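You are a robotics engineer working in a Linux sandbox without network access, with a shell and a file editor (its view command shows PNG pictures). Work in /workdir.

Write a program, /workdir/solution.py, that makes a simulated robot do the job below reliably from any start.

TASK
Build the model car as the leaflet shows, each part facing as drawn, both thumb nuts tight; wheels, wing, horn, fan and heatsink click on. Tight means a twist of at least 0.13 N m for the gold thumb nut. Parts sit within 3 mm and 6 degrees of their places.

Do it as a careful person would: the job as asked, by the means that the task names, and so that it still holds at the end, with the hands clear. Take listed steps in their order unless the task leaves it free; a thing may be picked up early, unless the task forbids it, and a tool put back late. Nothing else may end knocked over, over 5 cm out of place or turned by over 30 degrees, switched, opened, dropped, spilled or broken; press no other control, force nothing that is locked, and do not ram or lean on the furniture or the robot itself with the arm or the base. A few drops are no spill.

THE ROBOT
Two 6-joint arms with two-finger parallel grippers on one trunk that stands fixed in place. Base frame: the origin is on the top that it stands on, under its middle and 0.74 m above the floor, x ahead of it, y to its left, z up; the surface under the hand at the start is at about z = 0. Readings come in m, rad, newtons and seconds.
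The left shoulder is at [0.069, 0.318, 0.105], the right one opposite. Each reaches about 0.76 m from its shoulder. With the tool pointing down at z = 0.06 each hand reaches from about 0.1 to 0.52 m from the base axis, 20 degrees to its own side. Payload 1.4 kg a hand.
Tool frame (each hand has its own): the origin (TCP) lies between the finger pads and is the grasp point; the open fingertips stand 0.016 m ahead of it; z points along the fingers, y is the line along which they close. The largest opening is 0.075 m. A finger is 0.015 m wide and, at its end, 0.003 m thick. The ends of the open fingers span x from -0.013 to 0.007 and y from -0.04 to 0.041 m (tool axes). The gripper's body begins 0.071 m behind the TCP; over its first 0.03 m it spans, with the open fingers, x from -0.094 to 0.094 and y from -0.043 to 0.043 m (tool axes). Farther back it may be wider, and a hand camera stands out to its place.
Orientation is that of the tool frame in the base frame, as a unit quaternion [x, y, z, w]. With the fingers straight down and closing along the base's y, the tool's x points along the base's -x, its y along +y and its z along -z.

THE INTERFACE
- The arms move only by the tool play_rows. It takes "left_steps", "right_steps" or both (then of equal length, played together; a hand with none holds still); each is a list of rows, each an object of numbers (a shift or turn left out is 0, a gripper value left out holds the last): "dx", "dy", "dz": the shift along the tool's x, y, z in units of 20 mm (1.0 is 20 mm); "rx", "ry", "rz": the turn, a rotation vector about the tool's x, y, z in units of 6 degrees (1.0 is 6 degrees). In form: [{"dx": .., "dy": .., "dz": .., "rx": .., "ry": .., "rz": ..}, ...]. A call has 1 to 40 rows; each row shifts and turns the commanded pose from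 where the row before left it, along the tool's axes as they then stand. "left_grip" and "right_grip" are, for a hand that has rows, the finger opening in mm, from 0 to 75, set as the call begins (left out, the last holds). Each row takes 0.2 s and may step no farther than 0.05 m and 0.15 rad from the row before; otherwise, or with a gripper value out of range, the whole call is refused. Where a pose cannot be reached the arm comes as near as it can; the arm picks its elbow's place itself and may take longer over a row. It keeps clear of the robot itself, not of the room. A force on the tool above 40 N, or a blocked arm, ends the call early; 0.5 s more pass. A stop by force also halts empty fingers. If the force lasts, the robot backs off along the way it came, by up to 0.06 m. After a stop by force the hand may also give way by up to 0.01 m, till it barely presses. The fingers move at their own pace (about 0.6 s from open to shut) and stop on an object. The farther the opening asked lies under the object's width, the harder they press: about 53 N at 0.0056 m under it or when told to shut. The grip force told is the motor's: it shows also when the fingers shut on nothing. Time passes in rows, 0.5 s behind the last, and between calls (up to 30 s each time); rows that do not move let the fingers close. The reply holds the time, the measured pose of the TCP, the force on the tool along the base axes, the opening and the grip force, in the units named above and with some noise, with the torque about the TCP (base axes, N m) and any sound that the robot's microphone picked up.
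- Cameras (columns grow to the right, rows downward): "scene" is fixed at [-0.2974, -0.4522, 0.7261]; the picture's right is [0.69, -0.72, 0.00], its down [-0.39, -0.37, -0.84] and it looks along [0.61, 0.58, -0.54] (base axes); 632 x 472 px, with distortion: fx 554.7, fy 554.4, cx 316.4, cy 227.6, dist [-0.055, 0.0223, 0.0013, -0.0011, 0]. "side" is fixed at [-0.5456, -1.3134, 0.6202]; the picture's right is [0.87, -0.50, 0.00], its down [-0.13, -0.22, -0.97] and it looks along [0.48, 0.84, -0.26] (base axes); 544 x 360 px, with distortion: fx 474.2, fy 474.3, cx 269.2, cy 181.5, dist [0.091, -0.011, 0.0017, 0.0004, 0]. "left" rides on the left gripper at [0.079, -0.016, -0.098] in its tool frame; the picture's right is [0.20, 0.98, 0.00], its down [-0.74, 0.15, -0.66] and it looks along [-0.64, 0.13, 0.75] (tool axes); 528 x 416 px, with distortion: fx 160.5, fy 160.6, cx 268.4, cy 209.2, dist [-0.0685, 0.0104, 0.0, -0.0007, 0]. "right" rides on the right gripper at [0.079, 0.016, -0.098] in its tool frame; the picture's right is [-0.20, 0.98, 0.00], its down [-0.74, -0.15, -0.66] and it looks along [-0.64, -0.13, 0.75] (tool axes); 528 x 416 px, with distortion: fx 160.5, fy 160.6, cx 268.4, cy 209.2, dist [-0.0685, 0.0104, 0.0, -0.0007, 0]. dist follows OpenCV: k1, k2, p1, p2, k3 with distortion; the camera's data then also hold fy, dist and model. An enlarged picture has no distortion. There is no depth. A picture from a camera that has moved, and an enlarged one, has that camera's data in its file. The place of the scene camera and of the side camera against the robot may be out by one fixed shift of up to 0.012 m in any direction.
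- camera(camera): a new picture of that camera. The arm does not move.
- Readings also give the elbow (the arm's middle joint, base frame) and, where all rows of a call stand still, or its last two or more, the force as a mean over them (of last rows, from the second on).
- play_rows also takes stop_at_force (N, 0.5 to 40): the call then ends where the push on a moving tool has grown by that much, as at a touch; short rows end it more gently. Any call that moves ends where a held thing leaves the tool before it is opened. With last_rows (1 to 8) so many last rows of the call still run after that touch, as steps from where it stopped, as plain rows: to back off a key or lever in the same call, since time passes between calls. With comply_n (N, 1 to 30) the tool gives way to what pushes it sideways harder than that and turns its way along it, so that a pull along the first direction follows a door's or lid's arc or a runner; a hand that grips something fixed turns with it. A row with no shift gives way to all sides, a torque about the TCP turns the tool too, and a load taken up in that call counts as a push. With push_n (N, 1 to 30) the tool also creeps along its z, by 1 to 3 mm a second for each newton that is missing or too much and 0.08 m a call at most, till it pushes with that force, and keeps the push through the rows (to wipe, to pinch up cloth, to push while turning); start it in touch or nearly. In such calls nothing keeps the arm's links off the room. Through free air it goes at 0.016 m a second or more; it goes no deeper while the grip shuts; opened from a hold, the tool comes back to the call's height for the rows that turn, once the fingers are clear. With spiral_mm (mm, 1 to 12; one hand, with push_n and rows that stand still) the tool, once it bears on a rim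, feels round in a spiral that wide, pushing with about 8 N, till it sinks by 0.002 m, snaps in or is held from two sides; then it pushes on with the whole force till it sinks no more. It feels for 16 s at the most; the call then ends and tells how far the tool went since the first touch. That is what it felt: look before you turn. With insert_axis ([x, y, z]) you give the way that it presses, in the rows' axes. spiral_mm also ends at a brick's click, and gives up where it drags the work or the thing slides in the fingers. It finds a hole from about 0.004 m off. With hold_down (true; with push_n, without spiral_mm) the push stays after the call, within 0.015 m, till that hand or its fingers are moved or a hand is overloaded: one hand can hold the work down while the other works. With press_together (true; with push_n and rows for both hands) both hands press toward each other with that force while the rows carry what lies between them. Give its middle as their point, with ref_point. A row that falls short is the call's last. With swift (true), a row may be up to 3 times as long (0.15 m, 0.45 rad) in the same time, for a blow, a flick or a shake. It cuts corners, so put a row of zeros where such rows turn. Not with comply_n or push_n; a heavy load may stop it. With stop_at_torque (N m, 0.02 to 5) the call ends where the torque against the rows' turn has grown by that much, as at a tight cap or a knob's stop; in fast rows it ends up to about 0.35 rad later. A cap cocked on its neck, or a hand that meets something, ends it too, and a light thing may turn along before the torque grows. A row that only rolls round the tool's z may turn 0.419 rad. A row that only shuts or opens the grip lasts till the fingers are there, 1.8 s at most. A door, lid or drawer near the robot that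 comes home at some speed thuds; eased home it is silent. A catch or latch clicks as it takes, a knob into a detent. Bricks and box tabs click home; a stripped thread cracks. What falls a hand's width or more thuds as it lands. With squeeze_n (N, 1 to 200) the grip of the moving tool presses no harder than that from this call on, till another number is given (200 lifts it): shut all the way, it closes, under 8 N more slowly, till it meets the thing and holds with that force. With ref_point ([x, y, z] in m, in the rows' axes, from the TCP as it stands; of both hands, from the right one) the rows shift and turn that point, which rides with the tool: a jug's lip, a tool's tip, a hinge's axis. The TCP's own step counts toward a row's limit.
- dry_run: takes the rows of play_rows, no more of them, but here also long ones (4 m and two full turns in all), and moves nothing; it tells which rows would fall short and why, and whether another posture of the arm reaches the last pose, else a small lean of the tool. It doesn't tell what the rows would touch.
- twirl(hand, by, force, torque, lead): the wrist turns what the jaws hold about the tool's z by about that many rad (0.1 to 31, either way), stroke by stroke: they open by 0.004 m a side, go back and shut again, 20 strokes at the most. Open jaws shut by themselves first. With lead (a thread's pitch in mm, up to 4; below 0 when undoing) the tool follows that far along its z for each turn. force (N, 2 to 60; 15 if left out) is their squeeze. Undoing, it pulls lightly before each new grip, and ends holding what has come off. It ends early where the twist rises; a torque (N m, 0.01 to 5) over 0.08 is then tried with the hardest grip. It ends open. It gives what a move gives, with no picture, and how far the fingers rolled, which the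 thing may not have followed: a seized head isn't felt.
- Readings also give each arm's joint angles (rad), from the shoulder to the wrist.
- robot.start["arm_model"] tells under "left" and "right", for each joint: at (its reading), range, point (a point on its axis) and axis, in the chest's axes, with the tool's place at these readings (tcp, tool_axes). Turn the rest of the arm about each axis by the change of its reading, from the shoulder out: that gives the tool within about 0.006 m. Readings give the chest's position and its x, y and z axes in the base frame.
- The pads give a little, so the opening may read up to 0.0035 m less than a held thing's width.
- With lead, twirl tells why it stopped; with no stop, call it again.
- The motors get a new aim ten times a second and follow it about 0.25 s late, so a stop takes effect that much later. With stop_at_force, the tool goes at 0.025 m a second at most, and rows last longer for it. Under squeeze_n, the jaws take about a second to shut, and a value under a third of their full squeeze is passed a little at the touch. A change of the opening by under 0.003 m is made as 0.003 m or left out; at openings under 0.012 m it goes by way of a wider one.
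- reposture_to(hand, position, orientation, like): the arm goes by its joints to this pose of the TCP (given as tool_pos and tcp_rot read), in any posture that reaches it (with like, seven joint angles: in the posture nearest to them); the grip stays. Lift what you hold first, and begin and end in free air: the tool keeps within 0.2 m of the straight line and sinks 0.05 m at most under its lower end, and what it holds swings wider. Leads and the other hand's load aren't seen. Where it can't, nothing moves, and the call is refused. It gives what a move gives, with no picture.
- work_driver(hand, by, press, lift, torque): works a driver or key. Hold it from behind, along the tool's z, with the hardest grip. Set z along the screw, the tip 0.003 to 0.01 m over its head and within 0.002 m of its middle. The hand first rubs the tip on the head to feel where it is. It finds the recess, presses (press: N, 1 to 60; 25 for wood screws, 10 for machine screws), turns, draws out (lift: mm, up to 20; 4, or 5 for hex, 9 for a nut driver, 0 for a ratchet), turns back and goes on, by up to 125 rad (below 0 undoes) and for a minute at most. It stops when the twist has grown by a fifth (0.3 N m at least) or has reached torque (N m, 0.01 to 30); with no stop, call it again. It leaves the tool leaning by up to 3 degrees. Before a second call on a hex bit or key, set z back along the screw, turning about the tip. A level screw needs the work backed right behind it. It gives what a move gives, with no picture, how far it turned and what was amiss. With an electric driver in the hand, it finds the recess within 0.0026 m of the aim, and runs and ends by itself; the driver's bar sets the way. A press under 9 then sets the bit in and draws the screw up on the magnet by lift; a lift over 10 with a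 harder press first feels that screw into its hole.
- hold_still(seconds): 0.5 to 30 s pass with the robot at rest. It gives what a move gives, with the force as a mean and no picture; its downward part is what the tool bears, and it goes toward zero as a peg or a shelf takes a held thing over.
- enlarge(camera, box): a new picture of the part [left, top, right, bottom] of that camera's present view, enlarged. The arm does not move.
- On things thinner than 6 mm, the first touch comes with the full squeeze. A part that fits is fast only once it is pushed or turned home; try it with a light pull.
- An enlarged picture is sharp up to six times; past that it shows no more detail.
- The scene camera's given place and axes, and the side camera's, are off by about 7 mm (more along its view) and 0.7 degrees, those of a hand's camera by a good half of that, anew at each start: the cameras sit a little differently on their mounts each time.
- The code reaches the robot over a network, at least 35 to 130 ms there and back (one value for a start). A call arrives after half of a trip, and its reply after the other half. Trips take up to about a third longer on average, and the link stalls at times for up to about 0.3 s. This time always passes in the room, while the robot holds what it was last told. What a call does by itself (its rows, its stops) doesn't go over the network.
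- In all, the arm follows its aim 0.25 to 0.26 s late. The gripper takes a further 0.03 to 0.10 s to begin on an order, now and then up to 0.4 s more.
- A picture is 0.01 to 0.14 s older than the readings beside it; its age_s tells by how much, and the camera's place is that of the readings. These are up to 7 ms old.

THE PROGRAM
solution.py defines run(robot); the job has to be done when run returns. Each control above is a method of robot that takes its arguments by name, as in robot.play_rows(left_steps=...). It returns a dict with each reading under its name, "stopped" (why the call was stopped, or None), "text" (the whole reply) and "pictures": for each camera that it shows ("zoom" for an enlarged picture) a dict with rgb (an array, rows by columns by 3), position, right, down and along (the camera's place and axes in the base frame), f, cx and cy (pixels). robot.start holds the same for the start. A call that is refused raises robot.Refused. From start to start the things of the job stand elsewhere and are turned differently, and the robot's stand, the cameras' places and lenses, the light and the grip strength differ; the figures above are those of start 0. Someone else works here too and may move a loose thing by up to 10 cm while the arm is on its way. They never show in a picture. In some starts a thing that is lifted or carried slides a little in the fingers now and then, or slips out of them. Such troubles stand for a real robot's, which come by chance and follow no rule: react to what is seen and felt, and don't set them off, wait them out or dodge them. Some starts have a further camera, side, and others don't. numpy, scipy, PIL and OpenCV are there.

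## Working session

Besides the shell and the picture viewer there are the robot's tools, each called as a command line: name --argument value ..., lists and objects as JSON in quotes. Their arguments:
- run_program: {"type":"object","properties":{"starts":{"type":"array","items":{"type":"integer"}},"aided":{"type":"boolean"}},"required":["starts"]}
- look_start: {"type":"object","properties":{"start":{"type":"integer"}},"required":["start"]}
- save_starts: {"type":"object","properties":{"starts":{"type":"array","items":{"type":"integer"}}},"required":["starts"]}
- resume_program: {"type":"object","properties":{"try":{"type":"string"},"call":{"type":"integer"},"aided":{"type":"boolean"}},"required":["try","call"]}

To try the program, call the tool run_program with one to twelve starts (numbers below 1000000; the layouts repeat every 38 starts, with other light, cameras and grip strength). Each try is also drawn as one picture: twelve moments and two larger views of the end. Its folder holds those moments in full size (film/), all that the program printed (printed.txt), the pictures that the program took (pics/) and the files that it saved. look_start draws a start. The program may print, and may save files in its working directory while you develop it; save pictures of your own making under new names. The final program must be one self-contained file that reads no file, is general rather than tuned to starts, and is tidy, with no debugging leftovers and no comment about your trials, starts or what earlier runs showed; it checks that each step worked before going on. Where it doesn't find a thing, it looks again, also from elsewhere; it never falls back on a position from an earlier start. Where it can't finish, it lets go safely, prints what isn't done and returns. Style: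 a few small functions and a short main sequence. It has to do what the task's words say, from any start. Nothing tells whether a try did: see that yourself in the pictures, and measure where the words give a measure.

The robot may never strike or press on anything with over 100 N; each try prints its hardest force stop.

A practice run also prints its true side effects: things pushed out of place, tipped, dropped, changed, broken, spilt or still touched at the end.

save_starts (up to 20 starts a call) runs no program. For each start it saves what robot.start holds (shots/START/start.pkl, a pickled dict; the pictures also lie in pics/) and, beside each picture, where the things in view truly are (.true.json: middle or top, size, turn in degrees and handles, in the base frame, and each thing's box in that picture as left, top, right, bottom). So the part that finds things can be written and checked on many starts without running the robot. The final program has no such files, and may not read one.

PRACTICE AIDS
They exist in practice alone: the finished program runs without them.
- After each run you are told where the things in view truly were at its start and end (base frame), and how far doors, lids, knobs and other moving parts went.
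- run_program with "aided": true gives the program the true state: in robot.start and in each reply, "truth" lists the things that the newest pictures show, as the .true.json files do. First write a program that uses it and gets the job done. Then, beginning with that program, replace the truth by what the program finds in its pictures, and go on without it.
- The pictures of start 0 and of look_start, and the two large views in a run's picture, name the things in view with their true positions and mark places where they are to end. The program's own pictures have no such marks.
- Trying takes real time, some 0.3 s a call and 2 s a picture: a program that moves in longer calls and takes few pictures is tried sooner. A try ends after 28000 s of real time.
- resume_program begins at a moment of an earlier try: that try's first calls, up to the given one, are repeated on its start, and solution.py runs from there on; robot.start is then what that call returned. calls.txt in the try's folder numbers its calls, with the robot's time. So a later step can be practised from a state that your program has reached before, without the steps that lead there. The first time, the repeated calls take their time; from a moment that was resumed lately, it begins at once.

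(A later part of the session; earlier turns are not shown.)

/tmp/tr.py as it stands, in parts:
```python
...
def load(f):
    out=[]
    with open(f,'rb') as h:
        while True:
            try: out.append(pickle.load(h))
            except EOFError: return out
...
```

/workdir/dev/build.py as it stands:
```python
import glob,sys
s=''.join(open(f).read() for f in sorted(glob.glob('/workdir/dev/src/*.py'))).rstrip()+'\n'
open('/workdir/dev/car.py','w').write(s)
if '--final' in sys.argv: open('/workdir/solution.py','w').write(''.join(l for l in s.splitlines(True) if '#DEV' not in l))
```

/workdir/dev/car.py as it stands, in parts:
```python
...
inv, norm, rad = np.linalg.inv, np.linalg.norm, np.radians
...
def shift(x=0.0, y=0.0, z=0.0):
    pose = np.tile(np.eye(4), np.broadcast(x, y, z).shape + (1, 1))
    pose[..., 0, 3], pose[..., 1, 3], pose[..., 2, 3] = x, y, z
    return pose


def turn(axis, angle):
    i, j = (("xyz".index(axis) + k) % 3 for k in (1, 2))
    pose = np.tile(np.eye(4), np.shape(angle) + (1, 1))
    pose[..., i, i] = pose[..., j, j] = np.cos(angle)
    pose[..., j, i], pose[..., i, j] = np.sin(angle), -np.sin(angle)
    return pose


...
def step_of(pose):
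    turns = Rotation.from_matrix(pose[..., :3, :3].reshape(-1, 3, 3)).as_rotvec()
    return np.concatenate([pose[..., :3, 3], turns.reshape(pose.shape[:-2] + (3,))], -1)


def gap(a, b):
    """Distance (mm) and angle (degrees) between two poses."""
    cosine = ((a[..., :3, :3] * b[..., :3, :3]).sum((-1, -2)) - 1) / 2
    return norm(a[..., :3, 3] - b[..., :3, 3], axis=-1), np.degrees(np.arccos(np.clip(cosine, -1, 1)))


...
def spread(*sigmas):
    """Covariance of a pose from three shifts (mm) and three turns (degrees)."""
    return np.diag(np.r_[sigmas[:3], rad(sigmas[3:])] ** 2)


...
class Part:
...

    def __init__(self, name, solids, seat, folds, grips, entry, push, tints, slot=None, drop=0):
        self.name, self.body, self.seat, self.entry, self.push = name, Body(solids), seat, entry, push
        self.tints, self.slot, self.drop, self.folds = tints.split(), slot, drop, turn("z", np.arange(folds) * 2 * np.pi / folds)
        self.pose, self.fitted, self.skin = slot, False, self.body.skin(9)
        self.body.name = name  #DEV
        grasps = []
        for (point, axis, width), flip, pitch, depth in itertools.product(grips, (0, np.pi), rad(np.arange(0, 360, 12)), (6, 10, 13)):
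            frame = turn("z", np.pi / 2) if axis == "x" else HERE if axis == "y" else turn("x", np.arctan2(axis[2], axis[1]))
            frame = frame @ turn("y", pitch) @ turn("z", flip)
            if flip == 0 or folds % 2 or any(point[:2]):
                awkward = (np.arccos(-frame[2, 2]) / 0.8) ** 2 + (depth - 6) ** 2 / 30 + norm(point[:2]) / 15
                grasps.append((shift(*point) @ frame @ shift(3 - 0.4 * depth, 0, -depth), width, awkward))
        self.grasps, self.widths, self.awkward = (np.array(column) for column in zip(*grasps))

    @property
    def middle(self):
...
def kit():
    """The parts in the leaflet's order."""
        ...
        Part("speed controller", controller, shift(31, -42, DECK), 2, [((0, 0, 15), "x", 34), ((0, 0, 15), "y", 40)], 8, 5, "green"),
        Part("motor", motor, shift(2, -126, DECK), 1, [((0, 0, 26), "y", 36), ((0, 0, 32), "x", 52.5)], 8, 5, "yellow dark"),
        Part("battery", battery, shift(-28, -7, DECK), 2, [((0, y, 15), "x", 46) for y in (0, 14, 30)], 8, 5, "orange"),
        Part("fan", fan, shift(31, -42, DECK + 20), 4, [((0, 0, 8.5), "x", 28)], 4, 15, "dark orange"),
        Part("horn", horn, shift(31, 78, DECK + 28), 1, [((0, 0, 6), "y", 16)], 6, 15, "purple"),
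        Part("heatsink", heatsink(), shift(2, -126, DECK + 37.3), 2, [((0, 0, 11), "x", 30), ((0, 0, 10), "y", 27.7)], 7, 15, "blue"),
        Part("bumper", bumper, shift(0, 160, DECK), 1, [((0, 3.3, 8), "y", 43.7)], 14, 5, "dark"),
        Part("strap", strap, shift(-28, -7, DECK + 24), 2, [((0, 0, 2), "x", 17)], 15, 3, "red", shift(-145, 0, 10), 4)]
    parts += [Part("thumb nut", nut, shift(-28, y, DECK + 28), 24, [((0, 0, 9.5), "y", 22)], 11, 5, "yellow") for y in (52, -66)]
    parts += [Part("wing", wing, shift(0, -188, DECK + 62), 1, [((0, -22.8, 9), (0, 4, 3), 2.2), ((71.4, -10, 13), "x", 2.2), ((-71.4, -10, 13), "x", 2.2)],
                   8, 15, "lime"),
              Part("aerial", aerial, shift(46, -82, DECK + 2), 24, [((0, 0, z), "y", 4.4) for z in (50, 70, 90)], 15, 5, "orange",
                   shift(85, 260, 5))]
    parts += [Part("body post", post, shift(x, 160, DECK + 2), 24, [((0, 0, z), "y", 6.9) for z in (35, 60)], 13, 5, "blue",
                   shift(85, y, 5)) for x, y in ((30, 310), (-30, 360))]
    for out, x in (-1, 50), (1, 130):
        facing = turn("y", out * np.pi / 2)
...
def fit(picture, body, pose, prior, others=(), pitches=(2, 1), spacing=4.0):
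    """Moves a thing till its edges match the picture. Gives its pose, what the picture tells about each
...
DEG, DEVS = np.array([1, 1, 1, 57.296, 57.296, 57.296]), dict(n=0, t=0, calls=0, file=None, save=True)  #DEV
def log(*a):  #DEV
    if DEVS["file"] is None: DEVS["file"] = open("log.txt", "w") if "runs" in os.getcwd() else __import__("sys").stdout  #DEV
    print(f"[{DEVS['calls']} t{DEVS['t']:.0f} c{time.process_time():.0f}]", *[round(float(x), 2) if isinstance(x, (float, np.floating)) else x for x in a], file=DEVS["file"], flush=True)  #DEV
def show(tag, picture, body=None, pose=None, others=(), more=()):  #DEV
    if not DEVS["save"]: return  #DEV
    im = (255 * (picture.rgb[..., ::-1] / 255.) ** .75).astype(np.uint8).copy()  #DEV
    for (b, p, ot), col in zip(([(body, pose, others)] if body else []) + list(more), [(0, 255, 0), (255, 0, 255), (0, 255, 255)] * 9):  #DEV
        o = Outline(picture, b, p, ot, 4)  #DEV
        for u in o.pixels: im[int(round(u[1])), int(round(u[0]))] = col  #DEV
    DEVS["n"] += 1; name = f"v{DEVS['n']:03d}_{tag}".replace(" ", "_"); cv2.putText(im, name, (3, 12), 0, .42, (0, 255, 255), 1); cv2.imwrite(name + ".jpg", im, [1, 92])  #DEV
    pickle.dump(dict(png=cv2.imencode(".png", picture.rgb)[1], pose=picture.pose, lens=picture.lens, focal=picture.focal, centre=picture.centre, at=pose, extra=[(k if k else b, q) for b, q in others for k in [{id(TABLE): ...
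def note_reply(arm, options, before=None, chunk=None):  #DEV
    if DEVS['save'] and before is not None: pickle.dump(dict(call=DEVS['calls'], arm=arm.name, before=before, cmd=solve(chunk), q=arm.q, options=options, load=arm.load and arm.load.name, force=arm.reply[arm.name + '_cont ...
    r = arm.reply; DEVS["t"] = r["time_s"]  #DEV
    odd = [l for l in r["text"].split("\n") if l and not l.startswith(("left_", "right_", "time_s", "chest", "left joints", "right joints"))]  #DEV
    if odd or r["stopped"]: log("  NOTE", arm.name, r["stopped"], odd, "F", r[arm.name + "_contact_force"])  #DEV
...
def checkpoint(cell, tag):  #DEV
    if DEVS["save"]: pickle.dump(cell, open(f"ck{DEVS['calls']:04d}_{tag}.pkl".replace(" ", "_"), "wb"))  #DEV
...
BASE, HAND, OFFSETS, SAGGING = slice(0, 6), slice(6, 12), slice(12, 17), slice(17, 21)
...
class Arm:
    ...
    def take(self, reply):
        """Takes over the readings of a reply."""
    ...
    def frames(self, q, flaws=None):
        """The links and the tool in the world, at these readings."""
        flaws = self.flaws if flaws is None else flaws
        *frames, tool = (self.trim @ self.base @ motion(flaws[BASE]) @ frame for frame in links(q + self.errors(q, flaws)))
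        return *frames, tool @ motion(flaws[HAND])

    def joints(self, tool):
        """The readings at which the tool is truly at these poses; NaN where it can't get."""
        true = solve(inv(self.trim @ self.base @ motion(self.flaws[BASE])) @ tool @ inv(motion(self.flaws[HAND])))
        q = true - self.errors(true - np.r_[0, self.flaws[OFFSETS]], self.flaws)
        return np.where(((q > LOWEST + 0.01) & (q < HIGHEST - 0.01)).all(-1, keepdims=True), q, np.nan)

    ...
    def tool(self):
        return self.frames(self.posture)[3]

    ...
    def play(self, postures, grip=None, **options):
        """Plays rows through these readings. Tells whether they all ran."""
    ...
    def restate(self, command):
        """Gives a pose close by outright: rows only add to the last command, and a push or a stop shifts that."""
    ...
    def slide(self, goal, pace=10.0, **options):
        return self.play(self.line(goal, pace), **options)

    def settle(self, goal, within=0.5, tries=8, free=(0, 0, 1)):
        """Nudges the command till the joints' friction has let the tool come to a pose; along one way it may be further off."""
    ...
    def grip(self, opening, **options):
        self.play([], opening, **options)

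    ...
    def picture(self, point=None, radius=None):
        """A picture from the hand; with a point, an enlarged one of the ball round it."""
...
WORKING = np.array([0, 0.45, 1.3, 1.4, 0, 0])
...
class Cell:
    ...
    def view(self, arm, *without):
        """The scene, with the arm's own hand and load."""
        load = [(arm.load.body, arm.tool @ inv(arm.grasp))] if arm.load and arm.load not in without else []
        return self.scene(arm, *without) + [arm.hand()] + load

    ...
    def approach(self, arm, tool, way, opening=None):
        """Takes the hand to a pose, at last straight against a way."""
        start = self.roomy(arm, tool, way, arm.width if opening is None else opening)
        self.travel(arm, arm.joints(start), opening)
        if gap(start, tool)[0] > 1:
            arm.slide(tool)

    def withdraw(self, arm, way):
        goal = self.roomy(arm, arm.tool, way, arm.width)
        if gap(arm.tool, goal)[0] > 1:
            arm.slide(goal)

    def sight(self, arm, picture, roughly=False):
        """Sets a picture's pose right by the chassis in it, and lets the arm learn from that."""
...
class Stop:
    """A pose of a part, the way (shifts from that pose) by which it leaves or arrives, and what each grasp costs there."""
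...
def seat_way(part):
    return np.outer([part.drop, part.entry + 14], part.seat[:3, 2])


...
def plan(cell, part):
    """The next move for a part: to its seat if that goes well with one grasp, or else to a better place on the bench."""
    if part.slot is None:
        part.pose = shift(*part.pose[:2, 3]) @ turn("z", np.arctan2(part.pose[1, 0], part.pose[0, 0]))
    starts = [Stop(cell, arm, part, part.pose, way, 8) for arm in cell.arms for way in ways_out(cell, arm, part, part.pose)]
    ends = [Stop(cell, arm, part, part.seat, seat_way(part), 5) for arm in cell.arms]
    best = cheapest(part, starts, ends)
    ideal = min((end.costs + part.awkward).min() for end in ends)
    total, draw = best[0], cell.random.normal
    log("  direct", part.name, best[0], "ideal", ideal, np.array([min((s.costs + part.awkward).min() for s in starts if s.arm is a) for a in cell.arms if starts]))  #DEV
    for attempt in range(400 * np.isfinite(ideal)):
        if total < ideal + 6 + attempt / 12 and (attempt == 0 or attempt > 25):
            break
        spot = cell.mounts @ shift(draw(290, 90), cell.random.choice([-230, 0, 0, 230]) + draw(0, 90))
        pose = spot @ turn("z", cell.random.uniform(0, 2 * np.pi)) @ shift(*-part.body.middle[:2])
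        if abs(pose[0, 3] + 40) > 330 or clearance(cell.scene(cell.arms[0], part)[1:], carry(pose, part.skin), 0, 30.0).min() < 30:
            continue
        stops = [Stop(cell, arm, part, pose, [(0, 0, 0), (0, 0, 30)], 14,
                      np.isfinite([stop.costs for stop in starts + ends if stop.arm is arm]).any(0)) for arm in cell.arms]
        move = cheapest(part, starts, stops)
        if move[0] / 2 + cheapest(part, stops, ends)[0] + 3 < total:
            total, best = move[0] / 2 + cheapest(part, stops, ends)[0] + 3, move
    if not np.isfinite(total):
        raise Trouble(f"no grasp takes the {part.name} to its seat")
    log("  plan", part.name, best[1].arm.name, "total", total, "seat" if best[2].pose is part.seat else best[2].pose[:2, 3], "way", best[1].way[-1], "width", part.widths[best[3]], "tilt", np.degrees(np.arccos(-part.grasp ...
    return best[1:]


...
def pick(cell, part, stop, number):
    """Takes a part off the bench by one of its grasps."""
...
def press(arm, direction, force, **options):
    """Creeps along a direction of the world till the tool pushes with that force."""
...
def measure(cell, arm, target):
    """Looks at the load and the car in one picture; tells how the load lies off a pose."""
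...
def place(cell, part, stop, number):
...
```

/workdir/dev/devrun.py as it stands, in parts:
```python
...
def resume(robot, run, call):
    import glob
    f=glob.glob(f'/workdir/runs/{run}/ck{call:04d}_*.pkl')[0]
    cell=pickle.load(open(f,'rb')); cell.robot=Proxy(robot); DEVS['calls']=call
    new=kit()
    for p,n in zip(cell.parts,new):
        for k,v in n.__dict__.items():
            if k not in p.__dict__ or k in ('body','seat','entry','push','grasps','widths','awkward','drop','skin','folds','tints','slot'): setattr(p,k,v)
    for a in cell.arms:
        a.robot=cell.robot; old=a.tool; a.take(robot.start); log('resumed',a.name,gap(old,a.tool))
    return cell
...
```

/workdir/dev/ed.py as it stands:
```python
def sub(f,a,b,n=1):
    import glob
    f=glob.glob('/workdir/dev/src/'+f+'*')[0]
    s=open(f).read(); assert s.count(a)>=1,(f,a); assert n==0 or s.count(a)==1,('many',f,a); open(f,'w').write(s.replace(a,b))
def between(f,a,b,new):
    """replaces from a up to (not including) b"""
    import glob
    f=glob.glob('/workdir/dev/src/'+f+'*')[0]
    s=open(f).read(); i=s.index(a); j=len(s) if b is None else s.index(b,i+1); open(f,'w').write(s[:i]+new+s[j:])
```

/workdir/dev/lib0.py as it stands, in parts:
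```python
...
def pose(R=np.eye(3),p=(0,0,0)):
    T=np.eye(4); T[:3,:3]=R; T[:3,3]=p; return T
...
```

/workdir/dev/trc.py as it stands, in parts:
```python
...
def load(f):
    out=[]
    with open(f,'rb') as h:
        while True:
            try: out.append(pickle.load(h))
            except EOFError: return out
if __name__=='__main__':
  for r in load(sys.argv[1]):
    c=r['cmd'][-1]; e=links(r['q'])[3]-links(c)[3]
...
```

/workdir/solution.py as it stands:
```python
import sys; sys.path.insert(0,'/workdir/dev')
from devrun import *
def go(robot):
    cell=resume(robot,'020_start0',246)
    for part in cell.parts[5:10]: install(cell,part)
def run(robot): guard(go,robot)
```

resume_program --try "020_start0" --call 246

```text
start 0: the program ran to its end; ended at 697 s after 268 calls; force stops 0; side effects: none; picture: runs/022_start0/film.png
truly, at the start (base frame, m): car motor middle [0.17, 0.039, 0.022], turned -103.0 degrees; steering servo middle [0.493, 0.254, 0.017], turned -130.0 degrees; yellow receiver middle [0.176, 0.287, 0.009], turned 139.0 degrees; green speed controller middle [0.3, 0.454, 0.012], turned -92.0 degrees; hardcase battery middle [0.259, 0.048, 0.012], turned -89.0 degrees; battery strap middle [0.245, 0.23, 0.012], turned -90.0 degrees; front bumper middle [0.075, 0.486, 0.008], turned 56.0 degrees; body post middle [0.475, 0.59, 0.04], turned -90.0 degrees; body post middle [0.475, 0.54, 0.04], turned -90.0 degrees; aerial tube middle [0.474, 0.487, 0.061], turned -90.0 degrees; motor heatsink middle [0.477, -0.203, 0.009], turned -142.0 degrees; steering horn middle [0.474, 0.4, 0.006], turned 89.0 degrees; cooling fan middle [0.543, 0.563, 0.006], turned 17.0 degrees; gold thumb nut middle [0.123, 0.357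, 0.007], turned -25.0 degrees; gold thumb nut middle [0.409, 0.444, 0.007], turned -63.0 degrees; rear wing middle [0.339, -0.066, 0.011], turned 3.0 degrees
truly, at the end (base frame, m): car motor middle [0.385, 0.103, 0.055], turned -90.0 degrees; steering servo middle [0.421, 0.298, 0.05], turned -90.0 degrees; yellow receiver middle [0.421, 0.244, 0.042], turned 90.0 degrees; green speed controller middle [0.422, 0.187, 0.045], turned 90.0 degrees; hardcase battery middle [0.362, 0.222, 0.045], turned -90.0 degrees; battery strap middle [0.362, 0.222, 0.059], turned -90.0 degrees; front bumper middle [0.39, 0.393, 0.041], turned -90.0 degrees; body post middle [0.475, 0.59, 0.04], turned -90.0 degrees; body post middle [0.475, 0.54, 0.04], turned -90.0 degrees; aerial tube middle [0.474, 0.487, 0.061], turned -90.0 degrees; motor heatsink middle [0.398, 0.104, 0.08], turned -90.0 degrees; steering horn middle [0.413, 0.308, 0.067], turned -89.0 degrees; cooling fan middle [0.421, 0.187, 0.06], turned 0.0 degrees; gold thumb nut middle [0.123, 0.357, 0.007], turned -25.0 degrees; rear wing middle [0.339, -0.066, 0.011], turned 3.0 degrees; car wheel middle [0.44, -0.061, 0.034], turned -90.0 degrees
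```

```bash
cd /workdir && dev/lg | grep -v "in hand\|look "
```

```text
[246 t0 c1] resumed left (np.float64(0.06827078583821558), np.float64(0.02372817104237815))
[246 t0 c1] resumed right (np.float64(0.8415080131974734), np.float64(0.20035552145929986))
[246 t0 c2] plan fan left total 9.91 seat way [0. 0. 40.] width 28 tilt 24.0 awk 1.91 1.3 6.7
[255 t315 c3] gripped 26.9 of 28 opening 52 near [0. 0. 14.29] [-1.1 -0.14 -2.7 ]
[265 t326 c4] aligned [-0.01 0.37 6. 0.18 -0.12 -0.13]
[266 t328 c4] lowered [0.38 1.59 3.19 0.24 -0.13 -0.12] [0.9, -0.5, 2.2]
[267 t329 c4] pressed 5 {} moved [-0.8 0.12 -0.64] F [0.1, 0.0, 6.7]
[269 t329 c4] pushed [0.07 0.6 3.92 0.36 -0.13 -0.15]
[270 t347 c4] NOTE left None ['the left tool went since the first touch: [0.0, 0.0, -0.0006]'] F [-5.7, 0.3, 8.7]
[270 t347 c4] pressed 5 {'spiral_mm': 3} moved [0.02 1.19 -3.05] F [-5.7, 0.3, 8.7]
[272 t347 c4] spiralled [0.98 0.04 3.42 1.47 -2.58 -2.11]
[282 t356 c5] aligned [-0.42 -0.07 6.58 0.03 -0.06 -0.05]
[283 t357 c5] lowered [-0.49 -0.56 3.67 0.12 -0.02 0.06] [-0.7, -0.3, 2.3]
[284 t358 c5] pressed 5 {} moved [0. 0. -0.3] F [1.1, 0.2, 7.2]
[286 t358 c5] pushed [0.04 -1.79 4.34 -0.33 -0.4 0.18]
[287 t376 c5] NOTE left None ['the left tool went since the first touch: [-0.0002, 0.0, -0.001]'] F [-3.1, -0.1, 7.3]
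[287 t376 c5] pressed 5 {'spiral_mm': 3} moved [-1.31 0.12 -3.2 ] F [-3.1, -0.1, 7.3]
[289 t376 c6] spiralled [0.74 0.34 3.8 5.37 -2.78 -1. ]
[298 t384 c6] aligned [-0.43 -0.09 6.81 0.06 -0.08 0.1 ]
[299 t386 c6] lowered [-0.37 0.21 3.53 0.33 -0.15 0. ] [1.0, -0.6, 3.1]
[300 t387 c6] pressed 5 {} moved [0.09 -0.13 -0.4 ] F [2.4, -1.1, 5.5]
[302 t387 c6] pushed [0.19 0.35 3.73 0.38 -0.21 -0.2 ]
[303 t405 c6] NOTE left None ['the left tool went since the first touch: [0.0003, -0.0002, -0.0007]'] F [-2.8, 0.7, 10.7]
[303 t405 c6] pressed 5 {'spiral_mm': 3} moved [0.21 0.69 -2.5 ] F [-2.8, 0.7, 10.7]
[305 t405 c7] spiralled [0.99 0.33 3.36 1.29 -2.41 -0.68]
[306 t405 c7] ended [0.62 0.41 3.34 1.38 -2.33 -0.62] [-1.4, -0.5, 1.2]
[309 t409 c7] SEATED fan 0.51 [0.49 0.44 1.31 0.76 -0.83 0.61]
[310 t410 c8] plan horn left total 11.21 [-244.15 -294.85] way [0. 0. 40.] width 16 tilt 0.0 awk 1.63 1.84 2.24
[319 t421 c9] gripped 14.8 of 16 opening 40 near [0. 0. 14.29] [-0.5 -0.15 0.49]
[325 t434 c10] pressed 3 {} moved [-0.14 0.1 -7.52] F [-0.6, 0.4, 1.5]
[326 t434 c10] ended [1.72 -0.02 -1.09 -0.21 -0.01 0.25] [-1.1, -1.2, 0.1]
[328 t437 c10] plan horn left total 5.34 seat way [0. 0. 40.] width 16 tilt 0.0 awk 1.63 1.84 1.87
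[337 t452 c12] gripped 14.8 of 16 opening 40 near [0. 0. 14.29] [0.4 0.76 0.53]
[349 t467 c12] aligned [0.19 -0.4 8.29 -0.24 -0.04 0.05]
[350 t468 c12] lowered [0. -0.06 0.11 -0.13 0.02 0.09] [1.3, 1.0, 0.4]
[351 t469 c13] pressed 5 {} moved [0.62 0.03 -1.56] F [3.1, -0.2, 3.7]
[352 t469 c13] pushed [0.48 0.57 -0.86 0.33 -0.83 0.06]
[353 t471 c13] pressed 12 {} moved [-0.06 0.03 -0.94] F [6.6, 0.5, 10.9]
[354 t472 c13] pressed 17 {} moved [-0.38 0.01 -0.9 ] F [6.0, -0.7, 12.9]
[355 t473 c13] NOTE left None ['heard: snap'] F [2.5, 0.1, 17.5]
[355 t473 c13] pressed 22 {} moved [-0.23 -0.01 -1.92] F [2.5, 0.1, 17.5]
[357 t473 c13] clicked [0.46 0.48 -1.53 0.5 -3.08 -0.01]
[358 t473 c13] ended [0.22 0.15 -1.21 0.5 -3.03 0.03] [-4.4, -0.2, -0.3]
[361 t477 c13] SEATED horn 0.62 [0.21 0.24 -0.42 0.76 0.03 0.07]
[362 t478 c14] plan heatsink right total 4.27 seat way [0. 0. 40.] width 27.7 tilt 36.0 awk 2.25 1.05 0.97
[367 t486 c15] TROUBLE the heatsink has been moved
[367 t486 c16] plan heatsink right total 7.82 [-126.94 -193.68] way [0. 0. 40.] width 30.0 tilt 12.0 awk 1.7 0.79 0.79
[376 t500 c19] gripped 29.2 of 30.0 opening 54.0 near [0. 0. 14.29] [-0.08 0.47 0.16]
[382 t509 c19] pressed 3 {} moved [-0.22 0.31 -6.8 ] F [-0.2, 0.7, 2.0]
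[383 t509 c19] ended [0.2 0.54 0.25 0.15 0.23 -0.09] [-1.2, -1.5, -1.1]
[385 t512 c19] plan heatsink left total 3.18 seat way [0. 0. 40.] width 27.7 tilt 0.0 awk 0.53 1.41 1.24
[395 t530 c22] gripped 28.3 of 27.7 opening 51.7 near [0. 0. 17.14] [0.11 0.62 0.68]
[405 t540 c23] aligned [-0.37 -0.17 9.18 -0.05 0.24 -0. ]
[406 t542 c23] lowered [-0.44 -0.51 6.19 -0.4 -0.15 -0. ] [3.2, -1.9, 5.1]
[407 t543 c23] pressed 5 {} moved [0.48 0.1 -0.02] F [3.0, -1.9, 7.4]
[409 t543 c24] pushed [-0.08 -0.51 6.97 -0.45 -0.04 -0.06]
[410 t562 c24] NOTE left None ['the left tool went since the first touch: [-0.0001, -0.0001, -0.0004]'] F [0.4, 1.4, 10.3]
[410 t562 c24] pressed 5 {'spiral_mm': 3} moved [-0.17 -0.7 -2.43] F [0.4, 1.4, 10.3]
[412 t562 c24] spiralled [-0.31 -0.63 6.77 -1.04 -0.28 0.42]
[427 t575 c25] aligned [-0.23 -0.33 8.77 -0.06 -0.07 -0.07]
[428 t577 c25] lowered [-0.15 -0.35 7.05 -0.23 -0.37 -0.02] [4.1, -2.5, 6.1]
[429 t578 c25] pressed 5 {} moved [-0.38 -0.15 -0.33] F [2.4, -0.7, 4.9]
[431 t578 c26] pushed [-0.43 -0.21 7.54 -0.51 -0.31 -0.05]
[432 t597 c26] NOTE left None ['the left tool went since the first touch: [-0.0003, 0.0001, -0.0002]'] F [-1.9, 1.3, 7.8]
[432 t597 c26] pressed 5 {'spiral_mm': 3} moved [-0.18 0.54 -2.78] F [-1.9, 1.3, 7.8]
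[434 t597 c26] spiralled [-0.51 -0.42 7.24 -2.01 -1.74 0.23]
[444 t606 c27] aligned [0.15 -0.08 9.45 0.02 0.08 0.05]
[445 t608 c27] lowered [0.86 -0.65 7.04 -0.32 -0.38 -0.02] [0.9, -0.3, 6.4]
[446 t609 c27] pressed 5 {} moved [-0.48 0.29 -0.46] F [2.5, -1.9, 5.4]
[448 t609 c27] pushed [0.6 -0.48 7.26 -0.56 -0.68 0.01]
[449 t628 c27] NOTE left None ['the left tool went since the first touch: [-0.0001, 0.0, -0.0001]'] F [-3.5, 1.4, 7.7]
[449 t628 c27] pressed 5 {'spiral_mm': 3} moved [-0.05 0.2 -1.69] F [-3.5, 1.4, 7.7]
[451 t628 c27] spiralled [0.17 -0.32 7.4 -1.54 -2.02 0.51]
[452 t628 c27] ended [0.38 -0.01 7.44 -1.37 -1.99 0.64] [0.2, -1.2, 0.4]
[455 t632 c28] SEATED heatsink 0.81 [0.08 -0.16 6.54 -1.16 2.36 0.62]
[455 t632 c28] plan bumper left total 4.51 seat way [0. 0. 40.] width 43.7 tilt 0.0 awk 1.85 1.51 1.14
[466 t648 c30] gripped 42.0 of 43.7 opening 67.7 near [0. 0. 14.29] [-0.03 -1. -1.01]
[476 t660 c31] aligned [-0.08 -0.32 17.15 -0.01 -0.2 0.06]
[477 t662 c31] lowered [0.6 0.98 2.34 0.39 -0.39 0.02] [-0.1, -0.2, 0.7]
[478 t664 c31] pressed 5 {} moved [0.19 0.05 -3.59] F [1.3, 0.3, 4.9]
[479 t664 c31] pushed [0.22 0.83 -1.14 0.34 -0.6 -0.01]
[480 t664 c31] ended [-1.04 0.53 -0.34 0.28 -0.38 -0.04] [0.2, 0.0, -0.7]
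[483 t667 c31] SEATED bumper 0.59 [-0.43 0.85 -0.28 -0.38 -0.83 0.01]
[484 t668 c31] plan strap left total 4.37 seat way [0. 0. 35.] width 17 tilt 0.0 awk 1.63 0.83 1.91
[495 t680 c32] gripped 16.1 of 17 opening 41 near [0. 0. 11.67] [-0.23 0.49 -0.45]
[507 t690 c33] aligned [-0.12 0.43 17.29 -0.01 0.13 0.07]
[508 t692 c33] lowered [0.2 0.14 4.68 0.02 0.17 -0.03] [-1.0, 1.0, -1.1]
[509 t693 c33] pressed 5 {} moved [0.3 -0.11 -1.82] F [1.7, -0.8, 5.9]
[510 t693 c33] pushed [-0.1 0.05 2.72 0.17 0.69 -0.09]
[511 t693 c33] ended [0.12 -0.42 3.24 0.04 0.69 -0.05] [-0.5, -0.5, 0.0]
[514 t697 c34] SEATED strap 0.77 [-0.07 -0.04 0.72 -0.12 1.21 -0.11]
```

```bash
cd /workdir && ls runs/022_start0/*.jpg | xargs -n1 basename | sed 's/.jpg//' | tr '\n' ' '
```

```text
v001_look_fan v002_look_fan v003_hand_fan v004_hand_fan v005_hand_fan v006_hand_fan v007_hand_fan v008_hand_fan v009_hand_fan v010_hand_fan v011_hand_fan v012_hand_fan v013_hand_fan v014_hand_fan v015_hand_fan v016_seated_fan v017_look_horn v018_look_horn v019_hand_horn v020_look_horn v021_look_horn v022_hand_horn v023_hand_horn v024_hand_horn v025_hand_horn v026_hand_horn v027_seated_horn v028_look_heatsink v029_look_heatsink v030_look_heatsink v031_hand_heatsink v032_look_heatsink v033_look_heatsink v034_hand_heatsink v035_hand_heatsink v036_hand_heatsink v037_hand_heatsink v038_hand_heatsink v039_hand_heatsink v040_hand_heatsink v041_hand_heatsink v042_hand_heatsink v043_hand_heatsink v044_hand_heatsink v045_hand_heatsink v046_hand_heatsink v047_seated_heatsink v048_look_bumper v049_look_bumper v050_hand_bumper v051_sight v052_hand_bumper v053_hand_bumper v054_hand_bumper v055_seated_bumper v056_look_strap v057_look_strap v058_hand_strap v059_sight v060_hand_strap v061_hand_strap v062_hand_strap v063_seated_strap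 
```

```bash
cd /workdir && dev/mv 022 4 0.9 3 6 16 26 33 34 37 47 51 55 59 63
```

```text
(no output)
```

View /tmp/a.png

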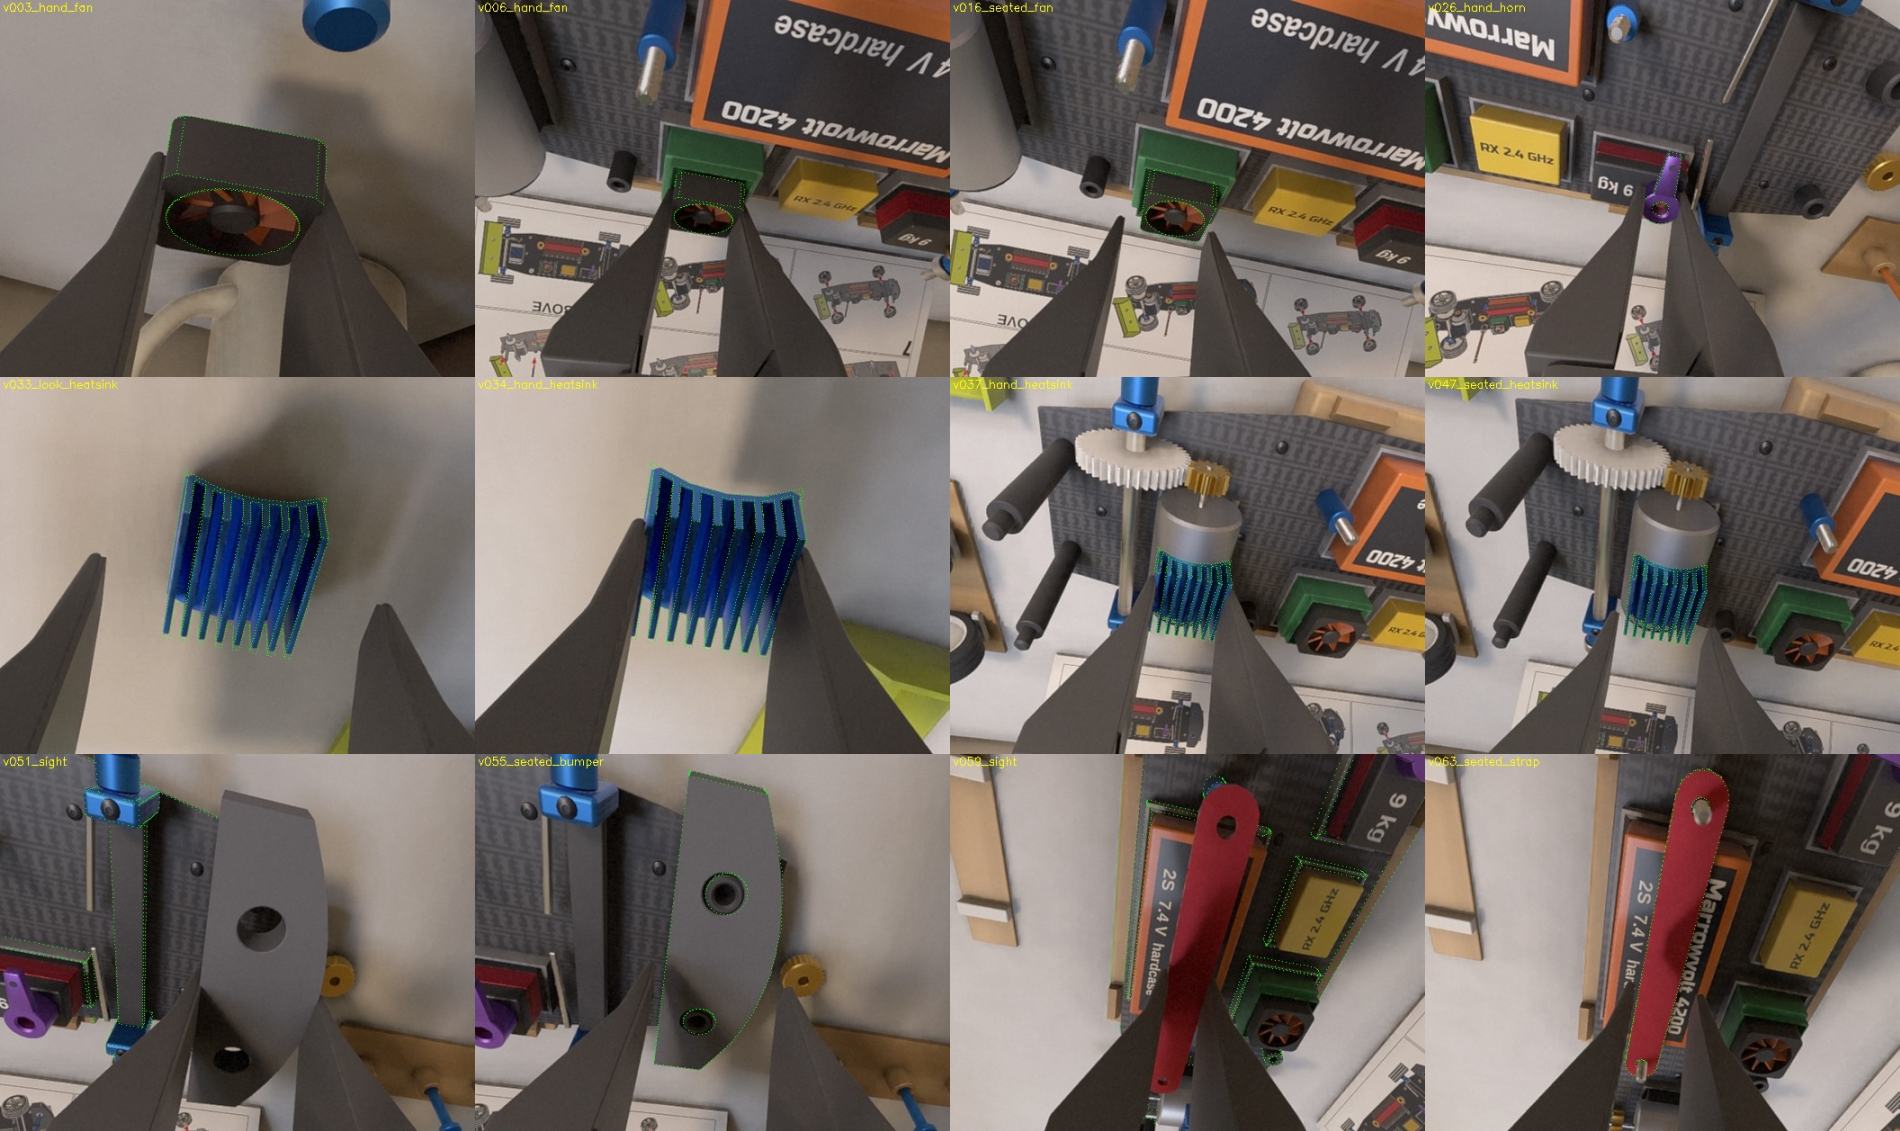

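```bash
cd /workdir && cat > dev/x1.py <<'E'
from devrun import *
def nut(cell,part):
    keep=part.grasps[:,2,2]<-.999; part.grasps,part.widths,part.awkward=part.grasps[keep],part.widths[keep],part.awkward[keep]
    start,stop,number=plan(cell,part); pick(cell,part,start,number); arm=stop.arm; up=np.array([0,0,1.])
    T=shift(z=25)@part.seat@part.folds; q=arm.joints(T@arm.grasp); log(np.degrees(q[:,5]))
    target=(part.seat@part.folds)[np.nanargmin(q[:,5]+10*(q[:,5]<-1.8))]
    cell.withdraw(arm,up); cell.approach(arm,shift(z=25)@target@arm.grasp,up)
    for height, within in (part.entry + 6, 1.5), (part.entry + 2.5, 0.5):
        measure(cell, arm, target)
        arm.slide(shift(*up * height) @ target @ arm.grasp, 5)
        arm.settle(shift(*up * height) @ target @ arm.grasp, within, free=up)
    arm.slide(shift(z=6) @ target @ arm.grasp, 2); press(arm,-up,4); log('on',measure(cell,arm,target)*DEG)
    checkpoint(cell,'on nut')
    P=arm.tool@inv(arm.grasp); qs=arm.joints(shift(z=-2)@P@turn('z',-rad(np.arange(6,200,6)))@arm.grasp); qs=qs[~np.isnan(qs[:,0])]
    arm.play(qs); log('turned',len(qs),measure(cell,arm,target)*DEG,arm.reply['left_ft_torque'])
    arm.grip(30); arm.load=None; part.pose=shift(z=8)@target
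    def see():
        pic=arm.picture(part.middle,45); cell.sight(arm,pic); ot=cell.view(arm,part)
        r=[fit(pic,part.body,shift(z=z)@part.seat,spread(.3,.3,3,.5,.5,1),ot,(2,1)) for z in (0,4,8,12)]; pose,_,sh=max(r,key=lambda x:x[2]); part.pose=pose
        log('nut at',sh,step_of(inv(part.seat)@pose)*DEG); show('nut',pic,part.body,pose,ot)
    see()
    for i in range(6):
        T=part.pose@part.folds@shift(z=19.5)@turn('y',np.pi); q=arm.joints(T); T=T[np.nanargmin(np.abs(q[:,5]))]; T[:3,:3]=(turn('z',np.arctan2(-T[1,0],-T[0,0]))@turn('y',np.pi))[:3,:3]
        arm.slide(T); arm.settle(T,.8)
        r=cell.robot.twirl(hand=arm.name,by=20,force=15,torque=.2,lead=.8); arm.take(r); note_reply(arm,{}); log('tw',(arm.tool-T)[:3,3],np.degrees(arm.q),arm.width,{k:v for k,v in r.items() if not k.startswith(('left','right','chest','text'))}); arm.restate(arm.reading); see()
        if part.pose[2,3]-part.seat[2,3]<.8: break
    cell.withdraw(arm,up)
E
dev/res 022 done_strap "import x1; x1.nut(cell,cell.parts[10])"
```

```text
022_start0 514
```

resume_program --try "022_start0" --call 514

```text
start 0: the program ran to its end; ended at 697 s after 0 calls; force stops 0; side effects: none; picture: runs/023_start0/film.png
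truly, at the start (base frame, m): car motor middle [0.17, 0.039, 0.022], turned -103.0 degrees; steering servo middle [0.493, 0.254, 0.017], turned -130.0 degrees; yellow receiver middle [0.176, 0.287, 0.009], turned 139.0 degrees; green speed controller middle [0.3, 0.454, 0.012], turned -92.0 degrees; hardcase battery middle [0.259, 0.048, 0.012], turned -89.0 degrees; battery strap middle [0.245, 0.23, 0.012], turned -90.0 degrees; front bumper middle [0.075, 0.486, 0.008], turned 56.0 degrees; body post middle [0.475, 0.59, 0.04], turned -90.0 degrees; body post middle [0.475, 0.54, 0.04], turned -90.0 degrees; aerial tube middle [0.474, 0.487, 0.061], turned -90.0 degrees; motor heatsink middle [0.477, -0.203, 0.009], turned -142.0 degrees; steering horn middle [0.474, 0.4, 0.006], turned 89.0 degrees; cooling fan middle [0.543, 0.563, 0.006], turned 17.0 degrees; gold thumb nut middle [0.123, 0.357, 0.007], turned -25.0 degrees; gold thumb nut middle [0.409, 0.444, 0.007], turned -63.0 degrees; rear wing middle [0.339, -0.066, 0.011], turned 3.0 degrees
truly, at the end (base frame, m): car motor middle [0.385, 0.103, 0.055], turned -90.0 degrees; steering servo middle [0.421, 0.298, 0.05], turned -90.0 degrees; yellow receiver middle [0.421, 0.244, 0.042], turned 90.0 degrees; green speed controller middle [0.422, 0.187, 0.045], turned 90.0 degrees; hardcase battery middle [0.362, 0.222, 0.045], turned -90.0 degrees; battery strap middle [0.362, 0.222, 0.059], turned -90.0 degrees; front bumper middle [0.39, 0.393, 0.041], turned -90.0 degrees; body post middle [0.475, 0.59, 0.04], turned -90.0 degrees; body post middle [0.475, 0.54, 0.04], turned -90.0 degrees; aerial tube middle [0.474, 0.487, 0.061], turned -90.0 degrees; motor heatsink middle [0.398, 0.104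, 0.08], turned -90.0 degrees; steering horn middle [0.413, 0.308, 0.067], turned -89.0 degrees; cooling fan middle [0.421, 0.187, 0.06], turned 0.0 degrees; rear wing middle [0.339, -0.066, 0.011], turned 3.0 degrees; car wheel middle [0.44, -0.061, 0.034], turned -90.0 degrees; car wheel middle [0.52, -0.061, 0.034], turned -90.0 degrees
```

```bash
cd /workdir && W=330 dev/lg | grep -v "in hand"
```

```text
[514 t0 c2] resumed left (np.float64(0.14243070463582508), np.float64(0.07537105311873289))
[514 t0 c2] resumed right (np.float64(1.2733963931104229), np.float64(0.227738712649591))
[514 t0 c11] CRASH Traceback (most recent call last):
 File "/workdir/dev/devrun.py", line 28, in guard
 try: return f(*a)
 ~^^^^
 File "solution.py", line 5, in go
 import x1; x1.nut(cell,cell.parts[10])
 ~~~~~~^^^^^^^^^^^^^^^^^^^^^
 File "/workdir/dev/x1.py", line 4, in nut
 start,stop,number=plan(cell,part); pick(cell,part,start,number); arm=stop.arm; up=np.array([0,0,1.])
 ~~~~^^^^^^^^^^^
 File "/workdir/dev/car.py", line 1165, in plan
 raise Trouble(f"no grasp takes the {part.name} to its seat")
car.Trouble: no grasp takes the thumb nut to its seat
```

```bash
cd /workdir && grep direct runs/023_start0/log.txt; cat >> dev/devrun.py <<'E'
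def offline(run, tag):
    import glob
    f=sorted(glob.glob(f'/workdir/runs/*{run}*/ck*{tag}*.pkl'))[-1]; DEVS['save']=False
    cell=pickle.load(open(f,'rb')); refresh(cell); return cell
def refresh(cell):
    for p,n in zip(cell.parts,kit()):
        for k,v in n.__dict__.items():
            if k not in p.__dict__ or k not in ('pose','fitted','seat','slot','home'): setattr(p,k,v)
E
cat > /tmp/f.py <<'E'
import sys; sys.path.insert(0,'/workdir/dev')
from devrun import *
cell=offline('022','done_strap'); arm=cell.arms[0]
for part in cell.parts[10:12]:
    keep=part.grasps[:,2,2]<-.999
    s=Stop(cell,arm,part,part.seat,seat_way(part),5); print(s.costs[keep],part.pose[:3,3])
    for h in 0,12,25:
        q=arm.joints(shift(z=h)@part.seat@part.folds[::2]@part.grasps[keep][1]); print(h,np.degrees(q[:,3]))
print(arm.flaws[OFFSETS]*57.3, arm.frames(WORKING)[0][:3,3])
E
python3 /tmp/f.py
```

```text
[514 t0 c2]   direct thumb nut inf ideal 1.15 [inf inf]
[1.15 0.88 0.67] [-266.39  126.84   -1.32]
0 [63.03 62.48 61.71 61.14 61.13   nan   nan   nan 61.96 62.21 62.7  63.08]
12 [65.71 65.17 64.41 63.89 63.9    nan   nan   nan 64.72 64.94 65.4  65.76]
25 [68.63 68.09 67.35 66.84 66.88   nan   nan   nan 67.69 67.89 68.32 68.68]
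[1.16 0.88 0.68] [ 16.61 214.78  -0.98]
0 [64.47 63.31 62.1  61.32   nan   nan   nan 62.13 62.91 63.93 64.79 65.03]
12 [67.12 65.98 64.78 64.04   nan   nan   nan 64.85 65.6  66.6  67.45 67.69]
25 [70.04 68.89 67.71 66.99   nan   nan   nan 67.8  68.52 69.51 70.36 70.61]
[ 0.03  0.57  4.85  0.16 -0.1 ] [-287.56   71.07   97.84]
```

```bash
cd /workdir/dev && python3 - <<'E'
from ed import *
sub('80',"part.seat, seat_way(part), 5) for","part.seat, seat_way(part), 5, part.final) for")
sub('30',"slot=None, drop=0):","slot=None, drop=0, lean=180):")
sub('30',"""for column in zip(*grasps))
""","""for column in zip(*grasps))
        self.final = -self.grasps[:, 2, 2] > np.cos(rad(lean + 1))
""")
sub('30','11, 5, "yellow") for y','11, 5, "yellow", lean=0) for y')
E
python3 build.py; python3 - <<'E'
s=open('x1.py').read()
a=s.index("    keep=");b=s.index("    T=shift(z=25)")
s=s[:a]+"""    while True:
        start,stop,number=plan(cell,part); pick(cell,part,start,number); arm=stop.arm; up=np.array([0,0,1.])
        if stop.pose is part.seat: break
        place(cell,part,stop,number)
"""+s[b:]
open('x1.py','w').write(s)
s=open('devrun.py').read(); a=s.index("    new=kit()"); b=s.index("    for a in cell.arms:")
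s=s[:a]+"    refresh(cell)\n"+s[b:]; s=s.replace("a.take(robot.start); log('resumed',a.name,gap(old,a.tool))","a.take(robot.start)").replace("not in ('pose','fitted','seat','slot','home')","not in ('pose','fitted','home')")
open('devrun.py','w').write(s)
E
cd ..; dev/res 022 done_strap "import x1; x1.nut(cell,cell.parts[10])"
```

```text
022_start0 514
```

resume_program --try "022_start0" --call 514

```text
start 0: the program ran to its end; ended at 697 s after 0 calls; force stops 0; side effects: none; picture: runs/024_start0/film.png
truly, at the start (base frame, m): car motor middle [0.17, 0.039, 0.022], turned -103.0 degrees; steering servo middle [0.493, 0.254, 0.017], turned -130.0 degrees; yellow receiver middle [0.176, 0.287, 0.009], turned 139.0 degrees; green speed controller middle [0.3, 0.454, 0.012], turned -92.0 degrees; hardcase battery middle [0.259, 0.048, 0.012], turned -89.0 degrees; battery strap middle [0.245, 0.23, 0.012], turned -90.0 degrees; front bumper middle [0.075, 0.486, 0.008], turned 56.0 degrees; body post middle [0.475, 0.59, 0.04], turned -90.0 degrees; body post middle [0.475, 0.54, 0.04], turned -90.0 degrees; aerial tube middle [0.474, 0.487, 0.061], turned -90.0 degrees; motor heatsink middle [0.477, -0.203, 0.009], turned -142.0 degrees; steering horn middle [0.474, 0.4, 0.006], turned 89.0 degrees; cooling fan middle [0.543, 0.563, 0.006], turned 17.0 degrees; gold thumb nut middle [0.123, 0.357, 0.007], turned -25.0 degrees; gold thumb nut middle [0.409, 0.444, 0.007], turned -63.0 degrees; rear wing middle [0.339, -0.066, 0.011], turned 3.0 degrees
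truly, at the end (base frame, m): car motor middle [0.385, 0.103, 0.055], turned -90.0 degrees; steering servo middle [0.421, 0.298, 0.05], turned -90.0 degrees; yellow receiver middle [0.421, 0.244, 0.042], turned 90.0 degrees; green speed controller middle [0.422, 0.187, 0.045], turned 90.0 degrees; hardcase battery middle [0.362, 0.222, 0.045], turned -90.0 degrees; battery strap middle [0.362, 0.222, 0.059], turned -90.0 degrees; front bumper middle [0.39, 0.393, 0.041], turned -90.0 degrees; body post middle [0.475, 0.59, 0.04], turned -90.0 degrees; body post middle [0.475, 0.54, 0.04], turned -90.0 degrees; aerial tube middle [0.474, 0.487, 0.061], turned -90.0 degrees; motor heatsink middle [0.398, 0.104, 0.08], turned -90.0 degrees; steering horn middle [0.413, 0.308, 0.067], turned -89.0 degrees; cooling fan middle [0.421, 0.187, 0.06], turned 0.0 degrees; rear wing middle [0.339, -0.066, 0.011], turned 3.0 degrees; car wheel middle [0.44, -0.061, 0.034], turned -90.0 degrees; car wheel middle [0.52, -0.061, 0.034], turned -90.0 degrees
```

```bash
cd /workdir && W=330 dev/lg | grep -v "in hand"
```

```text
[514 t0 c11] CRASH Traceback (most recent call last):
 File "/workdir/dev/devrun.py", line 25, in guard
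 try: return f(*a)
 ~^^^^
 File "solution.py", line 5, in go
 import x1; x1.nut(cell,cell.parts[10])
 ~~~~~~^^^^^^^^^^^^^^^^^^^^^
 File "/workdir/dev/x1.py", line 4, in nut
 start,stop,number=plan(cell,part); pick(cell,part,start,number); arm=stop.arm; up=np.array([0,0,1.])
 ~~~~^^^^^^^^^^^
 File "/workdir/dev/car.py", line 1166, in plan
 raise Trouble(f"no grasp takes the {part.name} to its seat")
car.Trouble: no grasp takes the thumb nut to its seat
```

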